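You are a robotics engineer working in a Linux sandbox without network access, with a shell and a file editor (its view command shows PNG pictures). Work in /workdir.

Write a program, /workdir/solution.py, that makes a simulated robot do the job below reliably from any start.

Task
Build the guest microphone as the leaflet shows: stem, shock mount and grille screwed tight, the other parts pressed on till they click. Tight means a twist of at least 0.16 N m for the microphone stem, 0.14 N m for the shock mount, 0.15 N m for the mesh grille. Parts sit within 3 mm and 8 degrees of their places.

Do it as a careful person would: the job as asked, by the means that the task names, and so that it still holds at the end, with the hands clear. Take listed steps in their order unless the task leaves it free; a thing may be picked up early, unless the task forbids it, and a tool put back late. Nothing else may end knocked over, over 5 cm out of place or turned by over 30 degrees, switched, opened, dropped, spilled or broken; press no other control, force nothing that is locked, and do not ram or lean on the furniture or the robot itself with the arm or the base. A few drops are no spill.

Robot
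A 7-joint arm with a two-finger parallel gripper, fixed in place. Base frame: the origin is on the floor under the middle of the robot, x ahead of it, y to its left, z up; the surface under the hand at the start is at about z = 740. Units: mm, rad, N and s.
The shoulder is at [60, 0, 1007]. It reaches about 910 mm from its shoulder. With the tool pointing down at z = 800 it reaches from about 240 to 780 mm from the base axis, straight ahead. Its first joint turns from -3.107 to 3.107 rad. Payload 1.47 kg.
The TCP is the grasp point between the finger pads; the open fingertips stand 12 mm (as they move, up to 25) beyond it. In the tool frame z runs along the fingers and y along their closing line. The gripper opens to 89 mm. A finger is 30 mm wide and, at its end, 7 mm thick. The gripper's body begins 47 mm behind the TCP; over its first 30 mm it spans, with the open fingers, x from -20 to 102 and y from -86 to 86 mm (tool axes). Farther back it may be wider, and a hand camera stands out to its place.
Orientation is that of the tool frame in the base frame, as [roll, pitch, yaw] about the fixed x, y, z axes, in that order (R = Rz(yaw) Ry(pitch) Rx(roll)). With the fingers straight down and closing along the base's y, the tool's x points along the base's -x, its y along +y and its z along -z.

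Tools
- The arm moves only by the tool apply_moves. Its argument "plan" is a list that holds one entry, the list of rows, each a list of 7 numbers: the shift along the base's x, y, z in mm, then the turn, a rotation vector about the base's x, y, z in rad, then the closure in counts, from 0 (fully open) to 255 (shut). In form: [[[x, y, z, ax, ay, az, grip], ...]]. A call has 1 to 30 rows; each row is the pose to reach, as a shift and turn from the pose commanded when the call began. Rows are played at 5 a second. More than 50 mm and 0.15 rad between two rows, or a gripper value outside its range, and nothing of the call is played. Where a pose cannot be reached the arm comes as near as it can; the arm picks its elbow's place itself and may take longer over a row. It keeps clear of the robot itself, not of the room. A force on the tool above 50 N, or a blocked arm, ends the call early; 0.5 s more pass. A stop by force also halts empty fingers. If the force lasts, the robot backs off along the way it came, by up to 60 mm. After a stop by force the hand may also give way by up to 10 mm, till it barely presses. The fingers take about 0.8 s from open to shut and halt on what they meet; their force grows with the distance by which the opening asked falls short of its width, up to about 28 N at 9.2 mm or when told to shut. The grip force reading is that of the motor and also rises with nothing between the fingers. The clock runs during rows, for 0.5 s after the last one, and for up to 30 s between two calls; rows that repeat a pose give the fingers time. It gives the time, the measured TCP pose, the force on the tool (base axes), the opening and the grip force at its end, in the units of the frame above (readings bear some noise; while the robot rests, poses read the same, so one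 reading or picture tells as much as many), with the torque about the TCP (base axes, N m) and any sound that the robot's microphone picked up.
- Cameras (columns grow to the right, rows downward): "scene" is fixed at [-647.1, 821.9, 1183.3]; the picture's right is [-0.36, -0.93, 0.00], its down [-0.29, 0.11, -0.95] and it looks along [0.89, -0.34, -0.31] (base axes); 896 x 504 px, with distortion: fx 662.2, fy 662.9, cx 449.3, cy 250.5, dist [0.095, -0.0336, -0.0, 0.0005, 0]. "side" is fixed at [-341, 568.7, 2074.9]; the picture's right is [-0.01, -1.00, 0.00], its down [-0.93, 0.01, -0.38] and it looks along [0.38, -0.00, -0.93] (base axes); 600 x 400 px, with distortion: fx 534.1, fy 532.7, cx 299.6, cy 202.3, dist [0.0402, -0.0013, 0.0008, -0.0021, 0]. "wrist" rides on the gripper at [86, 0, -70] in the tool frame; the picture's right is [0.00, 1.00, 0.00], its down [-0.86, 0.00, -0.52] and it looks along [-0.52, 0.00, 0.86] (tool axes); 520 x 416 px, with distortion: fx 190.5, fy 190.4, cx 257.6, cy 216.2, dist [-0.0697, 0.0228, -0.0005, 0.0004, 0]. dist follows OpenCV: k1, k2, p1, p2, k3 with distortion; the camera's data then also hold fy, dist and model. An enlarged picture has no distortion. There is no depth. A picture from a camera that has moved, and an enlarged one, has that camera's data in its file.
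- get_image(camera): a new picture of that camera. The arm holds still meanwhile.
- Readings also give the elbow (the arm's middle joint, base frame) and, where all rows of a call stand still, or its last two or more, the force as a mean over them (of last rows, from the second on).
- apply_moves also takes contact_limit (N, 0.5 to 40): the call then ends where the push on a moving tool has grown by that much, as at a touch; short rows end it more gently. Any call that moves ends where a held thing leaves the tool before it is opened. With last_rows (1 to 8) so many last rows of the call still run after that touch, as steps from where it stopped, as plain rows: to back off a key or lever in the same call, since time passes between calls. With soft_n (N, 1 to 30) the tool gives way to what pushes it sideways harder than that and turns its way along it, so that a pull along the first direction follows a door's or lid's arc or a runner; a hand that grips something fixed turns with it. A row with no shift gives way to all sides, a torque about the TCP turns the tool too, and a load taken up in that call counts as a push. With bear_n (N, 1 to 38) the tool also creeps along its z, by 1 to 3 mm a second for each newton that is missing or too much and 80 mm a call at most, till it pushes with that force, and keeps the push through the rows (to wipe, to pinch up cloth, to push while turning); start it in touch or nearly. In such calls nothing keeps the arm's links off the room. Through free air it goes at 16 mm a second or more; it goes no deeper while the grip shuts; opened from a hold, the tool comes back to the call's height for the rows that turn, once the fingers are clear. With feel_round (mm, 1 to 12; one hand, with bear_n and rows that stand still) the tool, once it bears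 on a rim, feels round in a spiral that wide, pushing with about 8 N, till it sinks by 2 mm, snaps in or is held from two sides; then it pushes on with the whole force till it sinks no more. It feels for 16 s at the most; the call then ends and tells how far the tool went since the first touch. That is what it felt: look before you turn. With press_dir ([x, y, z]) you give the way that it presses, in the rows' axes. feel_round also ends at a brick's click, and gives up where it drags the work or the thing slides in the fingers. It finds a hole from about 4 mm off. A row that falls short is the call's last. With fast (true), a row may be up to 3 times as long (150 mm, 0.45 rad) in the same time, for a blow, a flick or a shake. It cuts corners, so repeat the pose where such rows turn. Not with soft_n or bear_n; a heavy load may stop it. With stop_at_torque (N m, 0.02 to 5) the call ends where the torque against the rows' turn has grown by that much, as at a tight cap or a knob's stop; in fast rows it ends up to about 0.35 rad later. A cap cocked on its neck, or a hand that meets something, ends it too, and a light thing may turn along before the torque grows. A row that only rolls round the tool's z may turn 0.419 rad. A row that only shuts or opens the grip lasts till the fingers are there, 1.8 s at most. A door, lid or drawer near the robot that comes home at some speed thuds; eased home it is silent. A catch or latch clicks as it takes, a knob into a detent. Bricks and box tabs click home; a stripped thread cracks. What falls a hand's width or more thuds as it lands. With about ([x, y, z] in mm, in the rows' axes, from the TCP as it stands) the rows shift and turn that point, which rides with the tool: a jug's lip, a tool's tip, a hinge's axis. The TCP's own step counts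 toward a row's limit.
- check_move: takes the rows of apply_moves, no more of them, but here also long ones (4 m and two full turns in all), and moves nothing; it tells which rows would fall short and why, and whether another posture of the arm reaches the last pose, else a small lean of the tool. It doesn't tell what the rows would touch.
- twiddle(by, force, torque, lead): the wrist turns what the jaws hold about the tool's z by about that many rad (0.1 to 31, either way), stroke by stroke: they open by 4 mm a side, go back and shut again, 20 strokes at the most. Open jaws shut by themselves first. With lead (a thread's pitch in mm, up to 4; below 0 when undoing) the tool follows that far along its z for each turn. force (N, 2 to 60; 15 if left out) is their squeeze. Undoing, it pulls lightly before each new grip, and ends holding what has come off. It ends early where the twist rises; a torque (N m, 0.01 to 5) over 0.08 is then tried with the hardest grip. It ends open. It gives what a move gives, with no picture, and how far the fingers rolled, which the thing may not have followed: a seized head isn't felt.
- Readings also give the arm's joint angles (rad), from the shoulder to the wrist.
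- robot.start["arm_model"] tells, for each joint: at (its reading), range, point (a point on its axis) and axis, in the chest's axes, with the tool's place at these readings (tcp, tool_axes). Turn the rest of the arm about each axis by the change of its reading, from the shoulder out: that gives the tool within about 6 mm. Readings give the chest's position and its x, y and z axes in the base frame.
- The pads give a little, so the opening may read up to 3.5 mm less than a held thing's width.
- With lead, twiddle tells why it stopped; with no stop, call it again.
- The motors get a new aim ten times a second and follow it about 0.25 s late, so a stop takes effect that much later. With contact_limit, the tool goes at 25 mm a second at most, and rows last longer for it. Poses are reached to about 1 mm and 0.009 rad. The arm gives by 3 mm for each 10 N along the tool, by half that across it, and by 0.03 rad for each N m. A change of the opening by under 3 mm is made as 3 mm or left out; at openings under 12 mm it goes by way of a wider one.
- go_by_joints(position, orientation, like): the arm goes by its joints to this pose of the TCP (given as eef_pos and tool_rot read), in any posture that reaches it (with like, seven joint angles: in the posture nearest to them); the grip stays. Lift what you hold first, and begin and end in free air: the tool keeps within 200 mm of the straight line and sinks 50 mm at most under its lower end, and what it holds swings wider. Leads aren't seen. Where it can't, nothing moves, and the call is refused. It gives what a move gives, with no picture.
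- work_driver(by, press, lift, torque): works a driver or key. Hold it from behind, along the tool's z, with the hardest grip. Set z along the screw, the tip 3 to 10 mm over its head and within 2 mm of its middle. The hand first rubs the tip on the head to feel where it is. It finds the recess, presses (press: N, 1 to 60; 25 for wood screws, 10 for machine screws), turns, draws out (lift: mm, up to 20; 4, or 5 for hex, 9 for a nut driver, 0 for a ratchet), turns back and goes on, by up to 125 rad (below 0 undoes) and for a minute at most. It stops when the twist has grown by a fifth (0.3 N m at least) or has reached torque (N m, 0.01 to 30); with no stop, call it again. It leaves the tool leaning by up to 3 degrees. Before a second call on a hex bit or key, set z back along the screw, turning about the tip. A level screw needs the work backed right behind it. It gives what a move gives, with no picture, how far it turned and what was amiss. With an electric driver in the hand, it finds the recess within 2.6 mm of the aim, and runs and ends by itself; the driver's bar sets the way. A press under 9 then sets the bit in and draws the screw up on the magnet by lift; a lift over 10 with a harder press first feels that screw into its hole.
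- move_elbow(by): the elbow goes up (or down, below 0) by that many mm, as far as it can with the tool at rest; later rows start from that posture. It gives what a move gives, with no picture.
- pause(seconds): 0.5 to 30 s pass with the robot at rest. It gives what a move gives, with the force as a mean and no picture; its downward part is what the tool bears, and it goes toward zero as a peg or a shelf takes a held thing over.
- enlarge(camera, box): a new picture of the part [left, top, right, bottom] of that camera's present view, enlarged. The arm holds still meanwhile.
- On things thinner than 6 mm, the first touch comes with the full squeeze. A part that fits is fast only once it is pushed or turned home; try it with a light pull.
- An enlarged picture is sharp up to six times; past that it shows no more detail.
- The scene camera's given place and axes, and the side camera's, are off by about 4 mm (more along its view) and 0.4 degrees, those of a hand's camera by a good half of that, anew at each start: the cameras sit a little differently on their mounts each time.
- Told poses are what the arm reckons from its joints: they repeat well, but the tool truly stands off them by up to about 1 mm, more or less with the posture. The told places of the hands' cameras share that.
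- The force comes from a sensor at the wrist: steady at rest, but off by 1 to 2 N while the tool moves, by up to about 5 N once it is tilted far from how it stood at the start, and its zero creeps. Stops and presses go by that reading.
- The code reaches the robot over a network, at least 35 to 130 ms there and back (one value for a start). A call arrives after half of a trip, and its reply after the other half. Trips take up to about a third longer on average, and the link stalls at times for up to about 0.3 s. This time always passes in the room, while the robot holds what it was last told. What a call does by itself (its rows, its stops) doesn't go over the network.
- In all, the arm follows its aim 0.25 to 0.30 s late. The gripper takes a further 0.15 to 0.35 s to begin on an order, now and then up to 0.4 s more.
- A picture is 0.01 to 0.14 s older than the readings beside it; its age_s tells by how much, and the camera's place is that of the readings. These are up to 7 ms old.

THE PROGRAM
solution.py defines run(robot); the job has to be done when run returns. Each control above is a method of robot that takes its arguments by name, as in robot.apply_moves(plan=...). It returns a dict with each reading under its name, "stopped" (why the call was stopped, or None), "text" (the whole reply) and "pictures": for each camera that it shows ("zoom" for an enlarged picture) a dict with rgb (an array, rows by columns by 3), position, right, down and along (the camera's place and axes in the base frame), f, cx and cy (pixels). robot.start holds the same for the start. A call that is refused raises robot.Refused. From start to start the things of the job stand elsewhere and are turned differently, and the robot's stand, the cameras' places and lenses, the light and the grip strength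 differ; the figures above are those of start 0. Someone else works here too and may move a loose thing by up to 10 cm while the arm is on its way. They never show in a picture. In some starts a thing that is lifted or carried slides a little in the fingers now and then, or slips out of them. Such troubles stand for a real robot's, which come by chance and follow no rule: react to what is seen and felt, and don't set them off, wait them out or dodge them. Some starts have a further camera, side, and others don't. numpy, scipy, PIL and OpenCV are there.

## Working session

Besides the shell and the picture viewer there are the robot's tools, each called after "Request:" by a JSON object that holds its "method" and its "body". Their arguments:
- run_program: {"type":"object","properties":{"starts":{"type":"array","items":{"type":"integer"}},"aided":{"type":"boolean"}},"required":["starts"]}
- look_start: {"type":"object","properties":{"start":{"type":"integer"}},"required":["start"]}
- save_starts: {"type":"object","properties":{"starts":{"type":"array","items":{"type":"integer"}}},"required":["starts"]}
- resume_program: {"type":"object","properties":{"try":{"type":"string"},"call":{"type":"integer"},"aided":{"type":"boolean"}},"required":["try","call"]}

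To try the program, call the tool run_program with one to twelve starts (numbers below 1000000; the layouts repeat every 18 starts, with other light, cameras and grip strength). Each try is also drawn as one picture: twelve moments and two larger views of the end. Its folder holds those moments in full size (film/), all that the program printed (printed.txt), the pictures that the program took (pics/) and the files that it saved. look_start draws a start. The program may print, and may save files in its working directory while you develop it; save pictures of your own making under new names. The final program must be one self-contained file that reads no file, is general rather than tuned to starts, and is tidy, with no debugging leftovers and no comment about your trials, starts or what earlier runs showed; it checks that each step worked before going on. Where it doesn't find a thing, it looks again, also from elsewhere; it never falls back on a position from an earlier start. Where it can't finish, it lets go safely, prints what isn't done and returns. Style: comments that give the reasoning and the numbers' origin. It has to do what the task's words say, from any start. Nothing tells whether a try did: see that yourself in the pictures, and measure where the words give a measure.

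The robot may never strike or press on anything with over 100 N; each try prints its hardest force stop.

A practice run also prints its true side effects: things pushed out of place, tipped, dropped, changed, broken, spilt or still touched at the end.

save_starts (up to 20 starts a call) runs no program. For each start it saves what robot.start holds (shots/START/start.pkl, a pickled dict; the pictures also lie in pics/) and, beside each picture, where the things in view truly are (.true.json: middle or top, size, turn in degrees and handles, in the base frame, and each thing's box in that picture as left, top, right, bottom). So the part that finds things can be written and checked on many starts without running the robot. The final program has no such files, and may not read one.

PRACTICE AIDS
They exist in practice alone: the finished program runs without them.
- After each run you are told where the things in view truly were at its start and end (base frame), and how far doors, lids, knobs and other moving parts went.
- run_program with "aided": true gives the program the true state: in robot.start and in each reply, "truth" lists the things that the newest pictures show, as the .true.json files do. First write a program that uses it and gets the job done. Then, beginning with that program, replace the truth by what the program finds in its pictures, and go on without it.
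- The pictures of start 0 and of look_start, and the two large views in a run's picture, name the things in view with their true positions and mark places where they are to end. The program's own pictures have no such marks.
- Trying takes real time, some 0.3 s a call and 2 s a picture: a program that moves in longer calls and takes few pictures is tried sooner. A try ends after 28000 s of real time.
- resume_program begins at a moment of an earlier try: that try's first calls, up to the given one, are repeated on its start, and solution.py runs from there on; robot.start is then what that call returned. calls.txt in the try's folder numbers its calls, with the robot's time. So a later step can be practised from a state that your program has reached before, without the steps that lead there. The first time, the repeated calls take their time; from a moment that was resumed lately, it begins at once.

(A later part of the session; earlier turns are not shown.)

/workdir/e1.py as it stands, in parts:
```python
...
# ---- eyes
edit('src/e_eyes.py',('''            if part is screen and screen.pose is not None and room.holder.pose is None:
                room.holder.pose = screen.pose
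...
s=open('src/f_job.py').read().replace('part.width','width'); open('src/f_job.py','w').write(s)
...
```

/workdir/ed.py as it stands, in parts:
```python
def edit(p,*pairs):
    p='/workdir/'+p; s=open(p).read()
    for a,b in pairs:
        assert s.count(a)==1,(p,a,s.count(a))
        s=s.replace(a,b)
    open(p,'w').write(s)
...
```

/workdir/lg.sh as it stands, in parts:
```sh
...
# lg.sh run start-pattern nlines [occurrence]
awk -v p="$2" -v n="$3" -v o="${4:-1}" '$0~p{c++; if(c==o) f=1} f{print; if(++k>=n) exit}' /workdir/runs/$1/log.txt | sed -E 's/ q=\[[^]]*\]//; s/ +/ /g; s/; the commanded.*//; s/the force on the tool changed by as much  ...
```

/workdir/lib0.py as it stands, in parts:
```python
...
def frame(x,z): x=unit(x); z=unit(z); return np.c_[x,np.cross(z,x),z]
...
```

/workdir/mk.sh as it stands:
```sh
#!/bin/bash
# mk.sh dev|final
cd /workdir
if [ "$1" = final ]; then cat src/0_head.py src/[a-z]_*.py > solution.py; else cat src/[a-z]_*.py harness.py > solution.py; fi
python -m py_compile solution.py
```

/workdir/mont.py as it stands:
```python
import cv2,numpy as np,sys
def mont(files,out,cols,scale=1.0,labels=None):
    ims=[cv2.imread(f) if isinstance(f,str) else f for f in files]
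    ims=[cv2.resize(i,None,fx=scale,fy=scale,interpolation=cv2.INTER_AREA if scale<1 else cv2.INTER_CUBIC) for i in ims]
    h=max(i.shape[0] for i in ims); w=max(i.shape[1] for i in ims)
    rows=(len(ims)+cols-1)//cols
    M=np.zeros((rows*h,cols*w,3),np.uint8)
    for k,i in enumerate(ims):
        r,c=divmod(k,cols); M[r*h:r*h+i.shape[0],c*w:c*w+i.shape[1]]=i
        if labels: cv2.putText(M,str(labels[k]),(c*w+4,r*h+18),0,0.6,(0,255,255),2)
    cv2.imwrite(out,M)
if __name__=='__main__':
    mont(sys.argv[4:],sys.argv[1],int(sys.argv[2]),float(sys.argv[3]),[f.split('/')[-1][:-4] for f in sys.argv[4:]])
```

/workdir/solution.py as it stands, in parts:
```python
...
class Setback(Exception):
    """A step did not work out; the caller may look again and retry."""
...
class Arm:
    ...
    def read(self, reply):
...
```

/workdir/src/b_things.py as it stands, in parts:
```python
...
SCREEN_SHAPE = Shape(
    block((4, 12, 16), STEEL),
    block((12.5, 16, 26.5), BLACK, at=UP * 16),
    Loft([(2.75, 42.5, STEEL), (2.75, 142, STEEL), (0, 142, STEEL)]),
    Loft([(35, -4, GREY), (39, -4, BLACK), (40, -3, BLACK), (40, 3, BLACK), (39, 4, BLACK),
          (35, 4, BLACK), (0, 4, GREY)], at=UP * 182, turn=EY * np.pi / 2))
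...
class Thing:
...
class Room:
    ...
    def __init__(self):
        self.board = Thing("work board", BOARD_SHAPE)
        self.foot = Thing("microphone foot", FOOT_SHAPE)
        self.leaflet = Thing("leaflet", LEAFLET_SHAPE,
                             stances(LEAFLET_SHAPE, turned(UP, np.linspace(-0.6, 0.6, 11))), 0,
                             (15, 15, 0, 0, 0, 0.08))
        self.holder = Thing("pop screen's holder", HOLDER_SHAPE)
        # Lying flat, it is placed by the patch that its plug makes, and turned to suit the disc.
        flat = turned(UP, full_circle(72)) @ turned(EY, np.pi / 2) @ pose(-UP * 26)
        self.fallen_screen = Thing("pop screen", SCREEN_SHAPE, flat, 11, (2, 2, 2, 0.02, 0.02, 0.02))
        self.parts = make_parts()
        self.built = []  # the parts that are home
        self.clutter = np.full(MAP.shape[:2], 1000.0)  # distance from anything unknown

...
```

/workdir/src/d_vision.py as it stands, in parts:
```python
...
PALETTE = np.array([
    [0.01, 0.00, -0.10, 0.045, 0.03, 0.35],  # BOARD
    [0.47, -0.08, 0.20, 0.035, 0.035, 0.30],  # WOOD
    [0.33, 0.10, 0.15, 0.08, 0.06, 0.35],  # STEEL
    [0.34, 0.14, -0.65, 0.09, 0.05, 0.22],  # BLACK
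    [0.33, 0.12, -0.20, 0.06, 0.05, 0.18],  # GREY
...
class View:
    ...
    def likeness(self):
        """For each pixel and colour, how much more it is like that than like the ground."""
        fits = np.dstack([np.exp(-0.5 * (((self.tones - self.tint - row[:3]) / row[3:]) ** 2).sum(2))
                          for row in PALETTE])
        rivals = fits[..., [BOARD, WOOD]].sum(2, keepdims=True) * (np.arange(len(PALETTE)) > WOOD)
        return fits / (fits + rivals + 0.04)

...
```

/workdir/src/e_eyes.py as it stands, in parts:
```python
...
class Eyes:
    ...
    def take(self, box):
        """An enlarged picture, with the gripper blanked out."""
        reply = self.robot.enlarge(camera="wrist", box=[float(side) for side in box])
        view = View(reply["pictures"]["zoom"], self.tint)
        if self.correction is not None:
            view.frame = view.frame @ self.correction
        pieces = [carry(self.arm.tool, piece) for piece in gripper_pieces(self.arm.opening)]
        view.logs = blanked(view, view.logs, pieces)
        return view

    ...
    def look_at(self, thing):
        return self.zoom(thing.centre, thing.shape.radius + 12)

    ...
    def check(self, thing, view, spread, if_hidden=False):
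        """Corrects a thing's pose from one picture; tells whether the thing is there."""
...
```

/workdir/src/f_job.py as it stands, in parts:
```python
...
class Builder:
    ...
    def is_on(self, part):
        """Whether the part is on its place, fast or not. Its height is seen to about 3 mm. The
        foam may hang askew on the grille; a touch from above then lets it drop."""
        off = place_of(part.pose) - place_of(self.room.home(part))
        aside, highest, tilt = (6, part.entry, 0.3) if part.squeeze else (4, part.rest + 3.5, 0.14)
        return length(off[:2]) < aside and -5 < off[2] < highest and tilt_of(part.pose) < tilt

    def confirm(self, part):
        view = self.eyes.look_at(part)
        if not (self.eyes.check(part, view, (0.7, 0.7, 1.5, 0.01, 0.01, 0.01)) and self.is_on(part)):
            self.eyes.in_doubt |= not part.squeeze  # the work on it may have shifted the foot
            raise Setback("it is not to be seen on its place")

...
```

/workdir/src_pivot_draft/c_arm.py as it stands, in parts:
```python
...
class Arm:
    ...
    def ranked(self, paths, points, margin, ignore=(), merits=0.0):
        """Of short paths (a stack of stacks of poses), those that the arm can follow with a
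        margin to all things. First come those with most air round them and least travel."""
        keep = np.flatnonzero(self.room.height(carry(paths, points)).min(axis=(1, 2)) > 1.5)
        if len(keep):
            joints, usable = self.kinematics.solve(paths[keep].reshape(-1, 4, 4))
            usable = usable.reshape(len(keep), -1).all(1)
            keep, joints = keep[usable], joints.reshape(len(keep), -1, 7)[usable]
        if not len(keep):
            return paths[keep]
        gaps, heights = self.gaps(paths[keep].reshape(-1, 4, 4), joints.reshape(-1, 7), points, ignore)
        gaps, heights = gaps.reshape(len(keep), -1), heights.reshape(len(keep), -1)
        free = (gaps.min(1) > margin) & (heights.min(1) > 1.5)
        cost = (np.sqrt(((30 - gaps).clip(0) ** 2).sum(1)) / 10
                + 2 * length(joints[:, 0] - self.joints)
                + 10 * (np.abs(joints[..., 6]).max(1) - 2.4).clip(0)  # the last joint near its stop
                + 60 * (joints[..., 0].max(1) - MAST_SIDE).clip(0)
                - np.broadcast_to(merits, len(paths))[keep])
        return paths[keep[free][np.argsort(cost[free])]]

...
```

Request:
{"method": "run_program", "body": {"starts": [80,81,82,83,84,85,86], "aided": true}}

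```text
start 80: the program ran to its end; ended at 743 s after 494 calls; force stops 0; side effects: none; picture: runs/055_start80/film.png
truly, at the start (base frame, mm): microphone stem middle [115.0, 496.0, 759.0], turned -102.0 degrees; shock mount middle [185.0, 664.0, 768.0], turned 77.0 degrees; microphone body middle [231.0, 288.0, 767.0], turned 93.0 degrees; microphone capsule middle [194.0, 329.0, 757.0], turned -86.0 degrees; mesh grille middle [425.0, 409.0, 769.0], turned -110.0 degrees; foam cover middle [334.0, 217.0, 775.0], turned 41.0 degrees; pop screen middle [74.0, 668.0, 857.0], turned -45.0 degrees; microphone foot middle [237.0, 491.0, 763.0], turned -45.0 degrees; green work board middle [209.0, 463.0, 751.0], turned -45.0 degrees
truly, at the end (base frame, mm): microphone stem middle [257.0, 469.0, 799.0], turned -37.0 degrees; shock mount middle [257.0, 469.0, 846.0], turned 80.0 degrees; microphone body middle [257.0, 469.0, 890.0], turned -58.0 degrees; microphone capsule middle [257.0, 469.0, 940.0], turned -86.0 degrees; mesh grille middle [257.0, 469.0, 945.0], turned -90.0 degrees; foam cover middle [257.0, 469.0, 954.0], turned 63.0 degrees; pop screen middle [204.0, 524.0, 876.0], turned -44.0 degrees; microphone foot middle [237.0, 489.0, 763.0], turned -46.0 degrees; green work board middle [209.0, 463.0, 751.0], turned -45.0 degrees; guest microphone leaflet middle [467.0, 710.0, 873.0], turned -32.0 degrees
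microphone stem: it slipped out of the fingers
foam cover: it is no longer where it was
The microphone is built.

start 81: the program ran to its end; ended at 803 s after 495 calls; force stops 0; side effects: none; picture: runs/055_start81/film.png
truly, at the start (base frame, mm): microphone stem middle [163.0, 629.0, 759.0], turned 32.0 degrees; shock mount middle [229.0, 709.0, 766.0], turned 174.0 degrees; microphone body middle [324.0, 396.0, 767.0], turned 15.0 degrees; microphone capsule middle [232.0, 294.0, 751.0], turned -44.0 degrees; mesh grille middle [494.0, 392.0, 769.0], turned 177.0 degrees; foam cover middle [350.0, 223.0, 775.0], turned 102.0 degrees; pop screen middle [110.0, 704.0, 857.0], turned -45.0 degrees; green work board middle [244.0, 499.0, 751.0], turned -45.0 degrees
truly, at the end (base frame, mm): microphone stem middle [293.0, 507.0, 799.0], turned -15.0 degrees; shock mount middle [293.0, 507.0, 846.0], turned 115.0 degrees; microphone body middle [293.0, 507.0, 890.0], turned -152.0 degrees; microphone capsule middle [293.0, 507.0, 940.0], turned -175.0 degrees; mesh grille middle [293.0, 507.0, 945.0], turned -167.0 degrees; foam cover middle [293.0, 507.0, 954.0], turned 110.0 degrees; pop screen middle [240.0, 562.0, 876.0], turned -47.0 degrees; microphone foot middle [273.0, 527.0, 763.0], turned -47.0 degrees; green work board middle [244.0, 499.0, 751.0], turned -45.0 degrees; guest microphone leaflet middle [517.0, 729.0, 873.0], turned -62.0 degrees
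The microphone is built.

start 82: the program ran to its end; ended at 696 s after 459 calls; force stops 0; side effects: none; picture: runs/055_start82/film.png
truly, at the start (base frame, mm): microphone stem middle [97.0, 563.0, 759.0], turned 114.0 degrees; shock mount middle [-9.0, 609.0, 768.0], turned -39.0 degrees; microphone body middle [392.0, 436.0, 767.0], turned -5.0 degrees; microphone capsule middle [123.0, 417.0, 757.0], turned 109.0 degrees; mesh grille middle [461.0, 264.0, 763.0], turned -180.0 degrees; foam cover middle [277.0, 229.0, 775.0], turned -56.0 degrees; pop screen middle [74.0, 668.0, 857.0], turned -45.0 degrees; green work board middle [209.0, 463.0, 751.0], turned -45.0 degrees; microphone foot middle [237.0, 491.0, 763.0], turned -45.0 degrees
truly, at the end (base frame, mm): microphone stem middle [258.0, 471.0, 799.0], turned 159.0 degrees; shock mount middle [258.0, 471.0, 846.0], turned -61.0 degrees; microphone body middle [258.0, 471.0, 890.0], turned -26.0 degrees; microphone capsule middle [258.0, 471.0, 940.0], turned 88.0 degrees; mesh grille middle [258.0, 471.0, 945.0], turned -137.0 degrees; foam cover middle [258.0, 471.0, 954.0], turned -37.0 degrees; pop screen middle [204.0, 526.0, 876.0], turned -45.0 degrees; microphone foot middle [238.0, 491.0, 763.0], turned -46.0 degrees; green work board middle [209.0, 463.0, 751.0], turned -45.0 degrees; guest microphone leaflet middle [383.0, 700.0, 873.0], turned -37.0 degrees
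The microphone is built.

start 83: the program ran to its end; ended at 622 s after 401 calls; force stops 0; side effects: none; picture: runs/055_start83/film.png
truly, at the start (base frame, mm): microphone stem middle [366.0, 98.0, 759.0], turned 115.0 degrees; shock mount middle [325.0, 308.0, 768.0], turned 18.0 degrees; microphone body middle [438.0, -56.0, 767.0], turned -46.0 degrees; microphone capsule middle [302.0, 102.0, 757.0], turned 140.0 degrees; mesh grille middle [528.0, -114.0, 769.0], turned -18.0 degrees; foam cover middle [400.0, -174.0, 775.0], turned 100.0 degrees; pop screen middle [475.0, 320.0, 857.0], turned -90.0 degrees; microphone foot middle [465.0, 80.0, 763.0], turned -90.0 degrees; green work board middle [425.0, 80.0, 751.0], turned -90.0 degrees; guest microphone leaflet middle [711.0, 100.0, 873.0], turned -79.0 degrees
truly, at the end (base frame, mm): microphone stem middle [465.0, 52.0, 799.0], turned -36.0 degrees; shock mount middle [465.0, 52.0, 846.0], turned -14.0 degrees; microphone body middle [465.0, 52.0, 890.0], turned 113.0 degrees; microphone capsule middle [465.0, 52.0, 940.0], turned 115.0 degrees; mesh grille middle [465.0, 52.0, 945.0], turned 22.0 degrees; foam cover middle [465.0, 52.0, 954.0], turned 126.0 degrees; pop screen middle [465.0, 128.0, 876.0], turned -91.0 degrees; microphone foot middle [465.0, 80.0, 763.0], turned -90.0 degrees; green work board middle [425.0, 80.0, 751.0], turned -90.0 degrees; guest microphone leaflet middle [711.0, 100.0, 873.0], turned -79.0 degrees
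The microphone is built.

start 84: the program ran to its end; ended at 639 s after 428 calls; force stops 0; side effects: none; picture: runs/055_start84/film.png
truly, at the start (base frame, mm): microphone stem middle [89.0, 588.0, 759.0], turned 74.0 degrees; shock mount middle [192.0, 658.0, 768.0], turned 91.0 degrees; microphone body middle [309.0, 368.0, 767.0], turned 144.0 degrees; microphone capsule middle [173.0, 440.0, 757.0], turned -60.0 degrees; mesh grille middle [450.0, 334.0, 769.0], turned 7.0 degrees; foam cover middle [354.0, 281.0, 775.0], turned -67.0 degrees; pop screen middle [110.0, 704.0, 857.0], turned -45.0 degrees
truly, at the end (base frame, mm): microphone stem middle [291.0, 506.0, 799.0], turned 178.0 degrees; shock mount middle [291.0, 506.0, 846.0], turned 90.0 degrees; microphone body middle [291.0, 506.0, 890.0], turned -39.0 degrees; microphone capsule middle [291.0, 506.0, 940.0], turned -79.0 degrees; mesh grille middle [291.0, 506.0, 945.0], turned 41.0 degrees; foam cover middle [291.0, 506.0, 954.0], turned -40.0 degrees; pop screen middle [238.0, 561.0, 876.0], turned -46.0 degrees; microphone foot middle [271.0, 526.0, 763.0], turned -46.0 degrees; green work board middle [244.0, 498.0, 751.0], turned -45.0 degrees; guest microphone leaflet middle [521.0, 726.0, 873.0], turned -47.0 degrees
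The microphone is built.

start 85: the program ran to its end; ended at 818 s after 513 calls; force stops 0; side effects: none; picture: runs/055_start85/film.png
truly, at the start (base frame, mm): microphone stem middle [78.0, 511.0, 759.0], turned 78.0 degrees; shock mount middle [125.0, 675.0, 768.0], turned -60.0 degrees; microphone body middle [305.0, 390.0, 767.0], turned -25.0 degrees; microphone capsule middle [303.0, 465.0, 757.0], turned -47.0 degrees; mesh grille middle [233.0, 235.0, 767.0], turned 120.0 degrees; foam cover middle [441.0, 424.0, 774.0], turned -128.0 degrees; pop screen middle [39.0, 704.0, 857.0], turned -45.0 degrees; microphone foot middle [202.0, 527.0, 763.0], turned -45.0 degrees; purple t-shirt middle [654.0, 354.0, 784.0], its own corners (two of the hem, then the upper outer ends) [[582.0, 415.0, 743.0], [674.0, 360.0, 742.0], [506.0, 320.0, 752.0], [647.0, 445.0, 741.0]], the middle of its top edge [709.0, 254.0, 745.0], 12% lying open; green work board middle [173.0, 499.0, 751.0], turned -45.0 degrees
truly, at the end (base frame, mm): microphone stem middle [222.0, 506.0, 799.0], turned 9.0 degrees; shock mount middle [222.0, 506.0, 846.0], turned -59.0 degrees; microphone body middle [222.0, 506.0, 890.0], turned -10.0 degrees; microphone capsule middle [222.0, 506.0, 940.0], turned -36.0 degrees; mesh grille middle [222.0, 506.0, 945.0], turned 86.0 degrees; foam cover middle [222.0, 506.0, 954.0], turned -94.0 degrees; pop screen middle [169.0, 560.0, 876.0], turned -43.0 degrees; microphone foot middle [202.0, 526.0, 763.0], turned -46.0 degrees; green work board middle [173.0, 498.0, 751.0], turned -45.0 degrees; guest microphone leaflet middle [380.0, 784.0, 873.0], turned -57.0 degrees
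mesh grille: the pads no longer feel it
The microphone is built.

start 86: the program ran to its end; ended at 682 s after 447 calls; force stops 0; side effects: none; picture: runs/055_start86/film.png
truly, at the start (base frame, mm): microphone stem middle [319.0, 285.0, 759.0], turned -150.0 degrees; shock mount middle [303.0, 425.0, 768.0], turned -60.0 degrees; microphone body middle [244.0, 167.0, 767.0], turned 175.0 degrees; microphone capsule middle [297.0, 190.0, 757.0], turned 68.0 degrees; mesh grille middle [470.0, -30.0, 769.0], turned -16.0 degrees; foam cover middle [332.0, -50.0, 775.0], turned 32.0 degrees; pop screen middle [425.0, 470.0, 857.0], turned -90.0 degrees; microphone foot middle [415.0, 230.0, 763.0], turned -90.0 degrees; green work board middle [375.0, 230.0, 751.0], turned -90.0 degrees
truly, at the end (base frame, mm): microphone stem middle [413.0, 202.0, 799.0], turned -57.0 degrees; shock mount middle [413.0, 202.0, 846.0], turned -85.0 degrees; microphone body middle [413.0, 202.0, 890.0], turned 166.0 degrees; microphone capsule middle [413.0, 202.0, 940.0], turned 59.0 degrees; mesh grille middle [413.0, 202.0, 945.0], turned 24.0 degrees; foam cover middle [413.0, 202.0, 954.0], turned 67.0 degrees; pop screen middle [414.0, 278.0, 876.0], turned -91.0 degrees; microphone foot middle [413.0, 230.0, 763.0], turned -90.0 degrees; green work board middle [375.0, 230.0, 751.0], turned -90.0 degrees; guest microphone leaflet middle [723.0, 175.0, 873.0], turned -98.0 degrees
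shock mount: the fingers closed to 0 mm instead of on it
The microphone is built.
```

```bash
cd /workdir; for s in 80 85 86; do echo == $s; grep -n -B7 -A5 "SETBACK in \(pick\|insert\|screw\|press\)" runs/055_start$s/log.txt | sed -E 's/ q=\[[^]]*\]//; s/ +/ /g; s/; the commanded.*//; s/the force on the tool changed by as much as was asked/TOUCH/' | cut -c1-200; done
```

```text
== 80
56- #45 t=93.5 n=3 [-18.62 18.18 -47.41 0. 0. 0. 123.2 ] {'contact_limit': 3.5} -> [114.4, 496.2, 782.7] w=45.9 F=[0.0, -0.1, 0.5] Mz=-0.03 
57- #46 t=94.6 n=3 [ -2.57 2.05 -5.21 0. 0. 0. 123.2 ] {'contact_limit': 3.5} -> [111.5, 498.1, 777.1] w=45.9 F=[-0.1, -0.2, 0.3] Mz=-0.04 
58- #47 t=96.3 n=1 [ 0. 0. 0. 0. 0. 0. 255.] -> [112.3, 498.5, 777.4] w=29.6 F=[1.5, 0.4, 0.0] Mz=0.0 
59- #48 t=97.8 n=4 [ 0. 0. 6. 0. 0. 0. 255.] {'contact_limit': 6} -> [111.7, 498.1, 783.1] w=29.6 F=[-0.1, -0.2, -1.1] Mz=-0.04 
60- #49 t=99.8 n=2 [ 0.6 0.4 34.3 0. -0. -0. 255. ] {'contact_limit': 8} -> [112.7, 498.3, 817.9] w=29.6 F=[0.2, -0.2, -1.6] Mz=-0.03 
61-insert microphone stem cpu=41
62- #51 t=101.3 n=25 [ 86.99 21.03 54.83 1.25 -0.32 1.92 255. ] -> [112.6, 498.8, 875.0] w=0.0 F=[0.1, -0.1, 0.4] Mz=-0.03 stopped in row 4: the held thing left the tool
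63:SETBACK in insert: it slipped out of the fingers
64-SETBACK in advance: it slipped out of the fingers
65-back_off cpu=41
66- #52 t=102.5 n=1 [ 0. 0. 0. 0. 0. 0. 220.62] -> [112.7, 498.9, 875.0] w=11.9 F=[0.1, 0.3, 0.3] Mz=-0.01 
67- #53 t=104.9 n=3 [ 16.14 -15.75 38.94 0. 0. 0. 220.62] {'contact_limit': 10} -> [128.9, 482.5, 913.9] w=11.9 F=[0.0, -0.5, 0.5] Mz=-0.05 
68-advance microphone stem cpu=41
--
408-pick foam cover cpu=63
409-approach foam cover cpu=63
410- #380 t=586.9 n=1 [ 0. 0. 0. 0. 0. 0. 42.98] -> [296.5, 136.5, 891.0] w=74.1 F=[0.5, -0.2, 0.7] Mz=0.01 
411- TRUTH foam cover [335.0, 217.0, 775.0] -> [364.0, 263.0, 775.0] tilt 0 at #382
412- #382 t=588.5 n=5 [ 39.26 81.06 -24.79 -0.02 0. 0.32 42.98] -> [336.4, 218.1, 866.7] w=74.1 F=[0.1, -0.1, 0.7] Mz=0.01 
413- approach slant=0 lean=1 hold=[-0. 0. 51.23]
414- check False 0.07 pic 383 foam cover c=[335.3 215.9 773.6] tilt=1.1 err=[-28.7 -47.1 -1.4] true tilt=0
415:SETBACK in pick: it is no longer where it was
416-SETBACK in advance: it is no longer where it was
417-back_off cpu=63
418- #384 t=589.8 n=1 [0. 0. 0. 0. 0. 0. 8.31] -> [336.5, 217.3, 866.6] w=86.0 F=[0.2, 0.0, 0.9] Mz=0.01 
419- #385 t=592.2 n=3 [ 0.13 0.88 44.99 0. 0. 0. 8.31] {'contact_limit': 10} -> [335.9, 218.0, 911.4] w=86.0 F=[0.1, -0.6, 0.9] Mz=0.01 
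420-advance foam cover cpu=63
== 85
302- check True 0.59 pic 278 mesh grille c=[232.8 233.3 766.8] tilt=10.5 err=[-0.2 -1.7 -0.2] true tilt=11
303- #279 t=459.1 n=3 [ 1.26 1.51 -9.98 0. -0. -0. 85.96] -> [221.8, 221.3, 854.1] w=58.9 F=[0.4, -0.4, 0.3] Mz=0.03 
304- #280 t=461.9 n=3 [ 6.54 7.55 -53.28 0. 0. 0. 85.96] {'contact_limit': 3.5} -> [227.7, 228.9, 801.4] w=58.9 F=[0.7, -0.1, 0.1] Mz=0.03 
305- #281 t=463.2 n=3 [ 1.41 0.72 -6.48 0. 0. 0.01 85.96] {'contact_limit': 3.5} -> [229.7, 229.9, 794.6] w=58.9 F=[0.6, -0.3, 0.2] Mz=0.03 
306- #282 t=465.2 n=1 [ 0. 0. 0. 0. 0. 0. 255.] -> [229.6, 229.6, 794.5] w=42.9 F=[0.6, -0.3, 0.0] Mz=0.02 
307- #283 t=466.7 n=4 [ 0. 0. 6. 0. 0. 0. 255.] {'contact_limit': 6} -> [229.2, 229.9, 800.5] w=42.9 F=[0.6, -0.4, -0.5] Mz=0.03 
308- #284 t=468.7 n=2 [ 0.4 -0.3 34. 0. 0. 0. 255. ] {'contact_limit': 8} -> [229.7, 229.1, 834.2] w=31.7 F=[0.7, -0.2, 0.1] Mz=0.02 stopped in row 2: the held thing left the tool
309:SETBACK in pick: the pads no longer feel it
310-SETBACK in advance: the pads no longer feel it
311-back_off cpu=61
312- #285 t=470.1 n=4 [ 0. 0. 6. 0. 0. 0. 255.] {'contact_limit': 6} -> [229.5, 229.2, 840.8] w=0.0 F=[0.5, -0.4, -0.2] Mz=0.02 
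313-advance mesh grille cpu=61
314-inspect mesh grille cpu=61
== 86
129- approach slant=0 lean=0 hold=[-0. 0. 33.23]
130- check True 0.78 pic 119 shock mount c=[302.3 425.9 768.9] tilt=0.3 err=[-0.7 0.9 0.9] true tilt=0
131- TRUTH shock mount [303.0, 425.0, 768.0] -> [290.0, 371.0, 768.0] tilt 0 at #120
132- #120 t=209.3 n=3 [-0.38 -0. -9.65 0. 0. -0. 42.98] -> [302.8, 426.3, 840.3] w=74.0 F=[0.0, -0.2, -0.1] Mz=0.0 
133- #121 t=212.1 n=3 [ -0.44 -0.3 -54.15 0. 0. -0. 42.98] {'contact_limit': 3.5} -> [301.9, 426.4, 786.5] w=74.0 F=[0.0, -0.7, 0.2] Mz=0.01 
134- #122 t=213.3 n=3 [ 0.43 -0.42 -6.35 0. 0. -0. 42.98] {'contact_limit': 3.5} -> [302.7, 425.4, 779.5] w=74.0 F=[0.2, -0.1, -0.1] Mz=0.01 
135- #123 t=215.1 n=1 [ 0. 0. 0. 0. 0. 0. 255.] -> [302.3, 425.9, 779.6] w=0.0 F=[0.2, -0.4, -0.2] Mz=0.0 
136:SETBACK in pick: the fingers closed to 0 mm instead of on it
137-SETBACK in advance: the fingers closed to 0 mm instead of on it
138-back_off cpu=46
139- #124 t=216.3 n=1 [ 0. 0. 0. 0. 0. 0. 220.62] -> [302.3, 425.9, 779.6] w=12.1 F=[0.1, -0.4, -0.2] Mz=0.0 
140- #125 t=218.7 n=3 [ 0.21 0.17 45. 0. 0. 0. 220.62] {'contact_limit': 10} -> [302.9, 426.1, 824.9] w=12.1 F=[0.2, -0.1, -0.3] Mz=-0.02 
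141-advance shock mount cpu=46
```

```bash
cd /workdir; grep -l crack runs/*/log.txt | head; cat runs/0[4-5]*/log.txt | grep -o "\] [a-z, ]*\(thud\|snap\|click\|pop\|crack\)[a-z, ]*" | sed 's/stopped.*//' | sort | uniq -c | sort -rn | head; ls runs/055_start83/o | head -20; ls runs/055_start83/pics | head -20
```

```text
     84 ] snap 
     42 ] pop screen c
      1 ] thud 
0004_survey.jpg
0005_survey.jpg
0008_survey.jpg
0009_survey.jpg
0012_survey.jpg
0013_survey.jpg
0016_survey.jpg
0017_survey.jpg
0021_survey.jpg
0024_survey.jpg
0028_survey.jpg
0031_clutter.jpg
0031_survey.jpg
0034_inspect.jpg
0037_inspect.jpg
0041_inspect.jpg
0041_room.pkl
0046_check.jpg
0055_check.jpg
0055_hold.jpg
000_scene.json
000_scene.png
000_side.json
000_side.png
000_wrist.json
000_wrist.png
005_zoom.json
005_zoom.png
006_zoom.json
006_zoom.png
009_zoom.json
009_zoom.png
010_zoom.json
010_zoom.png
014_zoom.json
014_zoom.png
015_zoom.json
015_zoom.png
018_zoom.json
018_zoom.png
```

```bash
cd /workdir; python mont.py v/a.jpg 3 0.75 runs/055_start83/o/0012_survey.jpg runs/055_start83/o/0013_survey.jpg runs/055_start86/o/001[2-3]_survey.jpg runs/055_start82/o/001[2-3]_survey.jpg && python -c "
import cv2; print(cv2.imread('/workdir/v/a.jpg').shape)"
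```

```text
(626, 1170, 3)
```

View /workdir/v/a.jpg

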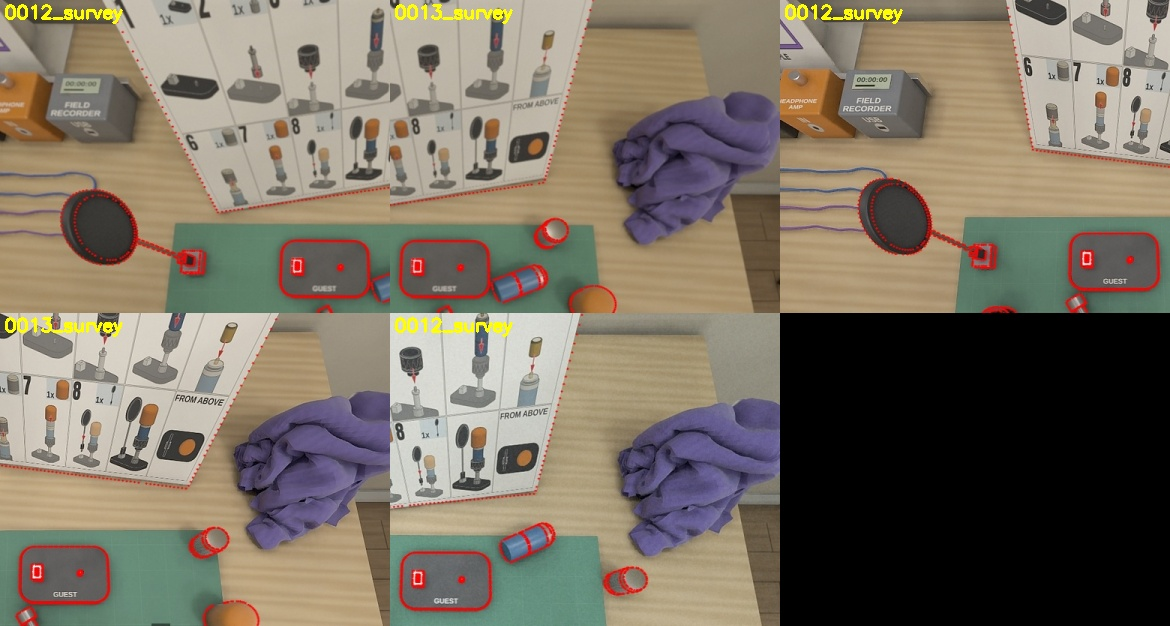

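```bash
cd /workdir; python - <<'EOF'
import re,glob,numpy as np,collections
def vec(s): return np.array([float(x) for x in re.split(r'[ ,]+',s.strip()) if x])
C=collections.Counter(); n=0
for f in sorted(glob.glob('runs/0[1-9]*/log.txt')):
    L=open(f).read().split('\n'); n+=1
    for l in L:
        m=re.search(r'TRUTH (.*?) \[(.*?)\] -> \[(.*?)\] tilt (\d+)',l)
        if m:
            a,b=vec(m[2]),vec(m[3]); d=np.linalg.norm(a-b)
            if 25<d<110 and abs(a[2]-b[2])<12 and a[2]<870: C[m[1]]+=1; print(f[5:-8],m[1],a,b,round(d),m[4])
print(n,C)
EOF
awk 'length>100{print FILENAME": "FNR": "length}' src/*.py; python -m pyflakes solution.py 2>&1 | head
```

```text
023_start11 shock mount [325. 308. 768.] [365. 270. 768.] 55 0
024_start5 microphone capsule [308. 358. 757.] [254. 407. 757.] 73 0
028_start42 shock mount [-70. 603. 768.] [ -6. 568. 768.] 73 0
028_start45 microphone body [324. 396. 767.] [271. 345. 767.] 74 90
029_start49 shock mount [125. 675. 768.] [ 55. 644. 768.] 77 0
040_start67 foam cover [165. 431. 786.] [185. 398. 775.] 40 90
040_start72 microphone body [ 67. 469. 767.] [102. 452. 767.] 39 90
041_start79 foam cover [303. 350. 775.] [324. 367. 775.] 27 0
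041_start79 foam cover [324. 367. 775.] [358. 396. 775.] 45 0
055_start80 foam cover [335. 217. 775.] [364. 263. 775.] 54 0
055_start86 shock mount [303. 425. 768.] [290. 371. 768.] 56 0
64 Counter({'shock mount': 4, 'foam cover': 4, 'microphone body': 2, 'microphone capsule': 1})
src/b_things.py: 275: 101
src/c_arm.py: 264: 103
src/d_vision.py: 52: 101
src/f_job.py: 268: 101
python3.13: No module named pyflakes
```

```bash
cd /workdir; cat > src/0_head.py <<'EOF'
"""Builds the guest microphone on its foot, in the order of the leaflet.

Stem and shock mount are screwed on, body and capsule pressed on, the grille is screwed over
them, and last the foam cover and the pop screen are pressed on.

All things are found with the hand's camera, by fitting models of their shapes and colours to its
pictures. Each part is looked at closely, taken with a hold that also reaches its place, measured
in the fingers against what it goes on, and lowered by touch. A screwed part is done when the wrist
feels its twist, a pressed one when its click is heard, and either only once it is seen on its
place. After a setback the part is looked for anew and tried again.

Units are mm, rad, N and N m, in the robot's base frame.
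"""

EOF
python - <<'EOF'
from ed import *
edit('src/b_things.py',
('''        self.fallen_screen = Thing("pop screen", SCREEN_SHAPE, flat, 11, (2, 2, 2, 0.02, 0.02, 0.02))''',
'''        self.fallen_screen = Thing("pop screen", SCREEN_SHAPE, flat, 11,
                                   (2, 2, 2, 0.02, 0.02, 0.02))'''))
edit('src/c_arm.py',
('''        gaps, heights = self.gaps(paths[keep].reshape(-1, 4, 4), joints.reshape(-1, 7), points, ignore)
''','''        tools = paths[keep].reshape(-1, 4, 4)
        gaps, heights = self.gaps(tools, joints.reshape(-1, 7), points, ignore)
'''))
edit('src/d_vision.py',
('''        fits = np.dstack([np.exp(-0.5 * (((self.tones - self.tint - row[:3]) / row[3:]) ** 2).sum(2))
                          for row in PALETTE])
''','''        tones = self.tones - self.tint
        fits = np.dstack([np.exp(-0.5 * (((tones - row[:3]) / row[3:]) ** 2).sum(2))
                          for row in PALETTE])
'''))
edit('src/f_job.py',
('''        view = self.eyes.look_at(part)
        if not (self.eyes.check(part, view, (0.7, 0.7, 1.5, 0.01, 0.01, 0.01)) and self.is_on(part)):
''','''        seen = self.eyes.check(part, self.eyes.look_at(part), (0.7, 0.7, 1.5, 0.01, 0.01, 0.01))
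        if not (seen and self.is_on(part)):
'''))
edit('src/e_eyes.py',
('''        reply = self.robot.enlarge(camera="wrist", box=[float(side) for side in box])
''','''        try:
            reply = self.robot.enlarge(camera="wrist", box=[float(side) for side in box])
        except self.robot.Refused as refusal:
            raise Setback(f"a picture was refused ({refusal})") from refusal
'''))
EOF
./mk.sh final; python - <<'EOF'
import ast,re
src=open('/workdir/solution.py').read(); t=ast.parse(src)
names=set()
for n in ast.walk(t):
    if isinstance(n,(ast.FunctionDef,ast.ClassDef)): names.add(n.name)
    if isinstance(n,ast.alias): names.add(n.asname or n.name)
    if isinstance(n,ast.Name) and isinstance(n.ctx,ast.Store): names.add(n.id)
    if isinstance(n,ast.Attribute) and isinstance(n.ctx,ast.Store): names.add(n.attr)
    if isinstance(n,ast.arg): names.add(n.arg)
print([x for x in names if len(re.findall(r'\b'+re.escape(x)+r'\b',src))<2])
print(len(src.splitlines()), max(map(len,src.splitlines())))
EOF
grep -n -i "trial\|start \|earlier\|run " solution.py | grep "#\|\"\"\"" | head -20
```

```text
[]
1864 100
771:        """Goes to the start of the first of these paths to which there is a way; gives that path,
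871:    # Edges that run towards the eye crowd together in the picture: thin them out to match.
1084:            doubt = 0.1 * (tilt_of(trial.pose) > 2.4)  # parts are seldom left on their heads
```

```bash
cd /workdir; cat > summ.py <<'EOF'
import re,glob,sys,numpy as np
def vec(s): return np.array([float(x) for x in re.split(r'[ ,]+',s.strip()) if x])
for f in sorted(glob.glob(f'runs/{sys.argv[1]}_*/log.txt')):
    T=open(f).read(); L=T.split('\n')
    sup=[float(m) for m in re.findall(r'check True ([\d.]+)',T)]
    hs=[max(float(a),float(b)) for a,b in re.findall(r'hold True H0=([\d.]+) H1=([\d.]+)',T)]
    ins=[float(m) for m in re.findall(r'inspect True ([\d.]+)',T)]
    ev=[re.sub(r'microphone |\.0','',l.strip()) for l in L if 'TRUTH' in l and not ('foam' in l and re.search(r'9[58]\d\.0\] tilt',l))]
    print(f[5:-8],re.findall(r'END (.*)',T),f'check>={min(sup):.2f} hold>={min(hs):.2f} insp>={min(ins):.2f}','survey',T.count('\nsurvey')+T.startswith('survey'),'park',T.count('\npark'),'rub',T.count("'bear_n': 4"),'spiral',T.count('feel_round'),'cramped',T.count("robot's body"),'false',len(re.findall(r'(check|hold|inspect) False',T)),'thud',T.count('thud'),'slants',re.findall(r'slant=(-?\d+)',T))
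    for e in ev: print('     ',e)
EOF
python summ.py 055; ./mk.sh dev
```

```text
055_start80 ['calls=494 real=909 cpu=97'] check>=0.44 hold>=0.51 insp>=0.99 survey 2 park 0 rub 1 spiral 1 cramped 0 false 11 thud 0 slants ['65', '65', '0', '65', '0', '0', '0', '0', '10']
      TRUTH foam cover [335, 217, 775] -> [364, 263, 775] tilt 0 at #382
055_start81 ['calls=495 real=978 cpu=114'] check>=0.00 hold>=0.53 insp>=0.96 survey 3 park 0 rub 1 spiral 1 cramped 0 false 12 thud 0 slants ['65', '30', '65', '90', '0', '0', '20']
055_start82 ['calls=459 real=815 cpu=73'] check>=0.41 hold>=0.57 insp>=1.00 survey 1 park 1 rub 0 spiral 0 cramped 0 false 8 thud 0 slants ['90', '78', '0', '65', '0', '0', '0', '10']
055_start83 ['calls=401 real=779 cpu=66'] check>=0.38 hold>=0.56 insp>=0.89 survey 1 park 0 rub 0 spiral 0 cramped 0 false 7 thud 0 slants ['65', '0', '65', '0', '0', '0', '0']
055_start84 ['calls=428 real=792 cpu=69'] check>=0.46 hold>=0.58 insp>=1.00 survey 1 park 0 rub 1 spiral 0 cramped 0 false 8 thud 0 slants ['78', '0', '65', '0', '0', '0', '20']
055_start85 ['calls=513 real=998 cpu=115'] check>=0.34 hold>=0.50 insp>=0.88 survey 3 park 0 rub 1 spiral 0 cramped 0 false 12 thud 0 slants ['65', '0', '78', '0', '0', '65', '0', '20']
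055_start86 ['calls=447 real=849 cpu=88'] check>=0.44 hold>=0.58 insp>=0.98 survey 2 park 0 rub 0 spiral 0 cramped 0 false 8 thud 0 slants ['78', '0', '0', '65', '0', '0', '0', '0']
      TRUTH shock mount [303, 425, 768] -> [290, 371, 768] tilt 0 at #120
```

Request:
{"method": "run_program", "body": {"starts": [87,88,89,90,91,92,93], "aided": true}}

```text
start 87: the program ran to its end; ended at 716 s after 462 calls; force stops 0; side effects: none; picture: runs/056_start87/film.png
truly, at the start (base frame, mm): microphone stem middle [218.0, 381.0, 759.0], turned -97.0 degrees; shock mount middle [61.0, 447.0, 768.0], turned -86.0 degrees; microphone body middle [374.0, 328.0, 767.0], turned 42.0 degrees; microphone capsule middle [424.0, 426.0, 757.0], turned 152.0 degrees; mesh grille middle [320.0, 171.0, 769.0], turned 143.0 degrees; foam cover middle [469.0, 380.0, 775.0], turned -129.0 degrees; pop screen middle [110.0, 633.0, 857.0], turned -45.0 degrees; green work board middle [244.0, 428.0, 751.0], turned -45.0 degrees; microphone foot middle [272.0, 456.0, 763.0], turned -45.0 degrees
truly, at the end (base frame, mm): microphone stem middle [293.0, 434.0, 799.0], turned -149.0 degrees; shock mount middle [293.0, 434.0, 846.0], turned -112.0 degrees; microphone body middle [293.0, 434.0, 890.0], turned -8.0 degrees; microphone capsule middle [293.0, 434.0, 940.0], turned 155.0 degrees; mesh grille middle [293.0, 434.0, 945.0], turned 170.0 degrees; foam cover middle [293.0, 434.0, 954.0], turned -116.0 degrees; pop screen middle [240.0, 489.0, 876.0], turned -46.0 degrees; microphone foot middle [273.0, 454.0, 763.0], turned -46.0 degrees; green work board middle [244.0, 428.0, 751.0], turned -45.0 degrees; guest microphone leaflet middle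 [535.0, 573.0, 873.0], turned -52.0 degrees
foam cover: the pads no longer feel it
foam cover: it is not to be seen on its place
The microphone is built.

start 88: the program ran to its end; ended at 778 s after 475 calls; force stops 0; side effects: none; picture: runs/056_start88/film.png
truly, at the start (base frame, mm): microphone stem middle [155.0, 540.0, 759.0], turned -116.0 degrees; shock mount middle [124.0, 456.0, 768.0], turned -22.0 degrees; microphone body middle [458.0, 405.0, 767.0], turned -115.0 degrees; microphone capsule middle [209.0, 440.0, 757.0], turned -24.0 degrees; mesh grille middle [450.0, 321.0, 769.0], turned -118.0 degrees; foam cover middle [537.0, 270.0, 772.0], turned 37.0 degrees; pop screen middle [145.0, 668.0, 857.0], turned -45.0 degrees; green work board middle [279.0, 463.0, 751.0], turned -45.0 degrees; microphone foot middle [308.0, 491.0, 763.0], turned -45.0 degrees
truly, at the end (base frame, mm): microphone stem middle [327.0, 471.0, 799.0], turned 152.0 degrees; shock mount middle [327.0, 471.0, 846.0], turned -37.0 degrees; microphone body middle [327.0, 471.0, 890.0], turned -30.0 degrees; microphone capsule middle [327.0, 471.0, 940.0], turned -28.0 degrees; mesh grille middle [327.0, 471.0, 945.0], turned -87.0 degrees; foam cover middle [327.0, 471.0, 954.0], turned 62.0 degrees; pop screen middle [274.0, 525.0, 876.0], turned -45.0 degrees; microphone foot middle [308.0, 491.0, 763.0], turned -46.0 degrees; green work board middle [279.0, 463.0, 751.0], turned -45.0 degrees; guest microphone leaflet middle [556.0, 622.0, 873.0], turned -36.0 degrees
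shock mount: the fingers touched something on the way down
The microphone is built.

start 89: the program ran to its end; ended at 945 s after 602 calls; force stops 0; side effects: none; picture: runs/056_start89/film.png
truly, at the start (base frame, mm): microphone stem middle [70.0, 604.0, 759.0], turned -150.0 degrees; shock mount middle [221.0, 721.0, 766.0], turned -68.0 degrees; microphone body middle [176.0, 434.0, 767.0], turned 119.0 degrees; microphone capsule middle [404.0, 509.0, 757.0], turned 112.0 degrees; mesh grille middle [433.0, 392.0, 769.0], turned -39.0 degrees; foam cover middle [414.0, 203.0, 769.0], turned -58.0 degrees; pop screen middle [110.0, 704.0, 857.0], turned -45.0 degrees; microphone foot middle [272.0, 527.0, 763.0], turned -45.0 degrees; green work board middle [244.0, 499.0, 751.0], turned -45.0 degrees
truly, at the end (base frame, mm): microphone stem middle [292.0, 505.0, 799.0], turned -3.0 degrees; shock mount middle [292.0, 505.0, 846.0], turned -122.0 degrees; microphone body middle [292.0, 505.0, 890.0], turned -96.0 degrees; microphone capsule middle [292.0, 505.0, 940.0], turned 123.0 degrees; mesh grille middle [292.0, 505.0, 945.0], turned -9.0 degrees; foam cover middle [292.0, 505.0, 954.0], turned -34.0 degrees; pop screen middle [239.0, 560.0, 876.0], turned -46.0 degrees; microphone foot middle [272.0, 526.0, 763.0], turned -46.0 degrees; green work board middle [244.0, 498.0, 751.0], turned -45.0 degrees; guest microphone leaflet middle [534.0, 706.0, 873.0], turned -30.0 degrees
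shock mount: there is no way to its place
microphone body: it is no longer where it was
microphone body: it has shifted in the fingers
microphone body: the foot is no longer where it was
The microphone is built.

start 90: the program ran to its end; ended at 679 s after 424 calls; force stops 0; side effects: none; picture: runs/056_start90/film.png
truly, at the start (base frame, mm): microphone stem middle [41.0, 680.0, 759.0], turned -1.0 degrees; shock mount middle [-55.0, 522.0, 765.0], turned -155.0 degrees; microphone body middle [64.0, 468.0, 767.0], turned 21.0 degrees; microphone capsule middle [233.0, 404.0, 757.0], turned -137.0 degrees; mesh grille middle [377.0, 409.0, 769.0], turned -71.0 degrees; foam cover middle [268.0, 308.0, 775.0], turned 138.0 degrees; pop screen middle [4.0, 739.0, 857.0], turned -45.0 degrees; green work board middle [138.0, 534.0, 751.0], turned -45.0 degrees; microphone foot middle [166.0, 562.0, 763.0], turned -45.0 degrees
truly, at the end (base frame, mm): microphone stem middle [186.0, 540.0, 799.0], turned -6.0 degrees; shock mount middle [186.0, 540.0, 846.0], turned 158.0 degrees; microphone body middle [186.0, 540.0, 890.0], turned -3.0 degrees; microphone capsule middle [186.0, 540.0, 940.0], turned -126.0 degrees; mesh grille middle [186.0, 540.0, 945.0], turned -31.0 degrees; foam cover middle [186.0, 540.0, 954.0], turned 174.0 degrees; pop screen middle [133.0, 595.0, 876.0], turned -46.0 degrees; microphone foot middle [167.0, 560.0, 763.0], turned -46.0 degrees; green work board middle [138.0, 534.0, 751.0], turned -45.0 degrees; guest microphone leaflet middle [358.0, 812.0, 873.0], turned -50.0 degrees
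foam cover: the pads no longer feel it
The microphone is built.

start 91: the program ran to its end; ended at 696 s after 427 calls; force stops 0; side effects: none; picture: runs/056_start91/film.png
truly, at the start (base frame, mm): microphone stem middle [95.0, 605.0, 759.0], turned -97.0 degrees; shock mount middle [216.0, 805.0, 762.0], turned -169.0 degrees; microphone body middle [225.0, 340.0, 767.0], turned -137.0 degrees; microphone capsule middle [293.0, 631.0, 757.0], turned -70.0 degrees; mesh grille middle [487.0, 320.0, 768.0], turned -61.0 degrees; foam cover middle [469.0, 476.0, 773.0], turned 163.0 degrees; pop screen middle [110.0, 704.0, 857.0], turned -45.0 degrees; green work board middle [244.0, 499.0, 751.0], turned -45.0 degrees; microphone foot middle [272.0, 527.0, 763.0], turned -45.0 degrees
truly, at the end (base frame, mm): microphone stem middle [292.0, 506.0, 799.0], turned -28.0 degrees; shock mount middle [292.0, 506.0, 846.0], turned -117.0 degrees; microphone body middle [292.0, 506.0, 890.0], turned -141.0 degrees; microphone capsule middle [292.0, 506.0, 940.0], turned -97.0 degrees; mesh grille middle [292.0, 506.0, 945.0], turned -9.0 degrees; foam cover middle [292.0, 506.0, 954.0], turned 172.0 degrees; pop screen middle [239.0, 561.0, 876.0], turned -47.0 degrees; microphone foot middle [272.0, 527.0, 763.0], turned -46.0 degrees; green work board middle [244.0, 499.0, 751.0], turned -45.0 degrees; guest microphone leaflet middle [535.0, 676.0, 873.0], turned -55.0 degrees
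The microphone is built.

start 92: the program ran to its end; ended at 703 s after 460 calls; force stops 0; side effects: none; picture: runs/056_start92/film.png
truly, at the start (base frame, mm): microphone stem middle [90.0, 581.0, 759.0], turned -156.0 degrees; shock mount middle [138.0, 675.0, 768.0], turned -45.0 degrees; microphone body middle [166.0, 445.0, 767.0], turned 3.0 degrees; microphone capsule middle [281.0, 634.0, 757.0], turned 155.0 degrees; mesh grille middle [473.0, 350.0, 763.0], turned 81.0 degrees; foam cover middle [310.0, 257.0, 775.0], turned -60.0 degrees; pop screen middle [74.0, 739.0, 857.0], turned -45.0 degrees
truly, at the end (base frame, mm): microphone stem middle [256.0, 542.0, 799.0], turned 4.0 degrees; shock mount middle [256.0, 542.0, 846.0], turned -45.0 degrees; microphone body middle [256.0, 542.0, 890.0], turned -68.0 degrees; microphone capsule middle [256.0, 542.0, 940.0], turned 135.0 degrees; mesh grille middle [256.0, 542.0, 945.0], turned 124.0 degrees; foam cover middle [256.0, 542.0, 954.0], turned -33.0 degrees; pop screen middle [203.0, 597.0, 876.0], turned -45.0 degrees; microphone foot middle [236.0, 562.0, 763.0], turned -46.0 degrees; green work board middle [208.0, 534.0, 751.0], turned -45.0 degrees; guest microphone leaflet middle [458.0, 763.0, 873.0], turned -38.0 degrees
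The microphone is built.

start 93: the program ran to its end; ended at 430 s after 76 calls; force stops 0; side effects: none; picture: runs/056_start93/film.png
truly, at the start (base frame, mm): microphone stem middle [396.0, 270.0, 759.0], turned 80.0 degrees; shock mount middle [576.0, 239.0, 762.0], turned 143.0 degrees; microphone body middle [305.0, -65.0, 767.0], turned 132.0 degrees; microphone capsule middle [406.0, 21.0, 757.0], turned -45.0 degrees; mesh grille middle [539.0, -133.0, 769.0], turned -156.0 degrees; foam cover middle [374.0, -149.0, 775.0], turned 165.0 degrees; pop screen middle [475.0, 370.0, 857.0], turned -90.0 degrees; microphone foot middle [465.0, 130.0, 763.0], turned -90.0 degrees; green work board middle [425.0, 130.0, 751.0], turned -90.0 degrees; guest microphone leaflet middle [748.0, 149.0, 873.0], turned -85.0 degrees
truly, at the end (base frame, mm): microphone stem middle [396.0, 270.0, 759.0], turned 80.0 degrees; shock mount middle [576.0, 239.0, 762.0], turned 143.0 degrees; microphone body middle [305.0, -65.0, 767.0], turned 132.0 degrees; microphone capsule middle [406.0, 21.0, 757.0], turned -45.0 degrees; mesh grille middle [539.0, -133.0, 769.0], turned -156.0 degrees; foam cover middle [374.0, -149.0, 775.0], turned 165.0 degrees; pop screen middle [475.0, 370.0, 857.0], turned -90.0 degrees
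microphone stem: the work board is not in sight
microphone stem: the work board is not in sight
microphone stem: the work board is not in sight
microphone stem: the work board is not in sight
microphone stem: the work board is not in sight
microphone stem: the work board is not in sight
microphone stem: the work board is not in sight
microphone stem: the work board is not in sight
microphone stem: the work board is not in sight
microphone stem: the work board is not in sight
microphone stem: the work board is not in sight
microphone stem: the work board is not in sight
Stopped: the microphone stem could not be put on.
Not done: microphone stem, shock mount, microphone body, microphone capsule, mesh grille, foam cover, pop screen.
```

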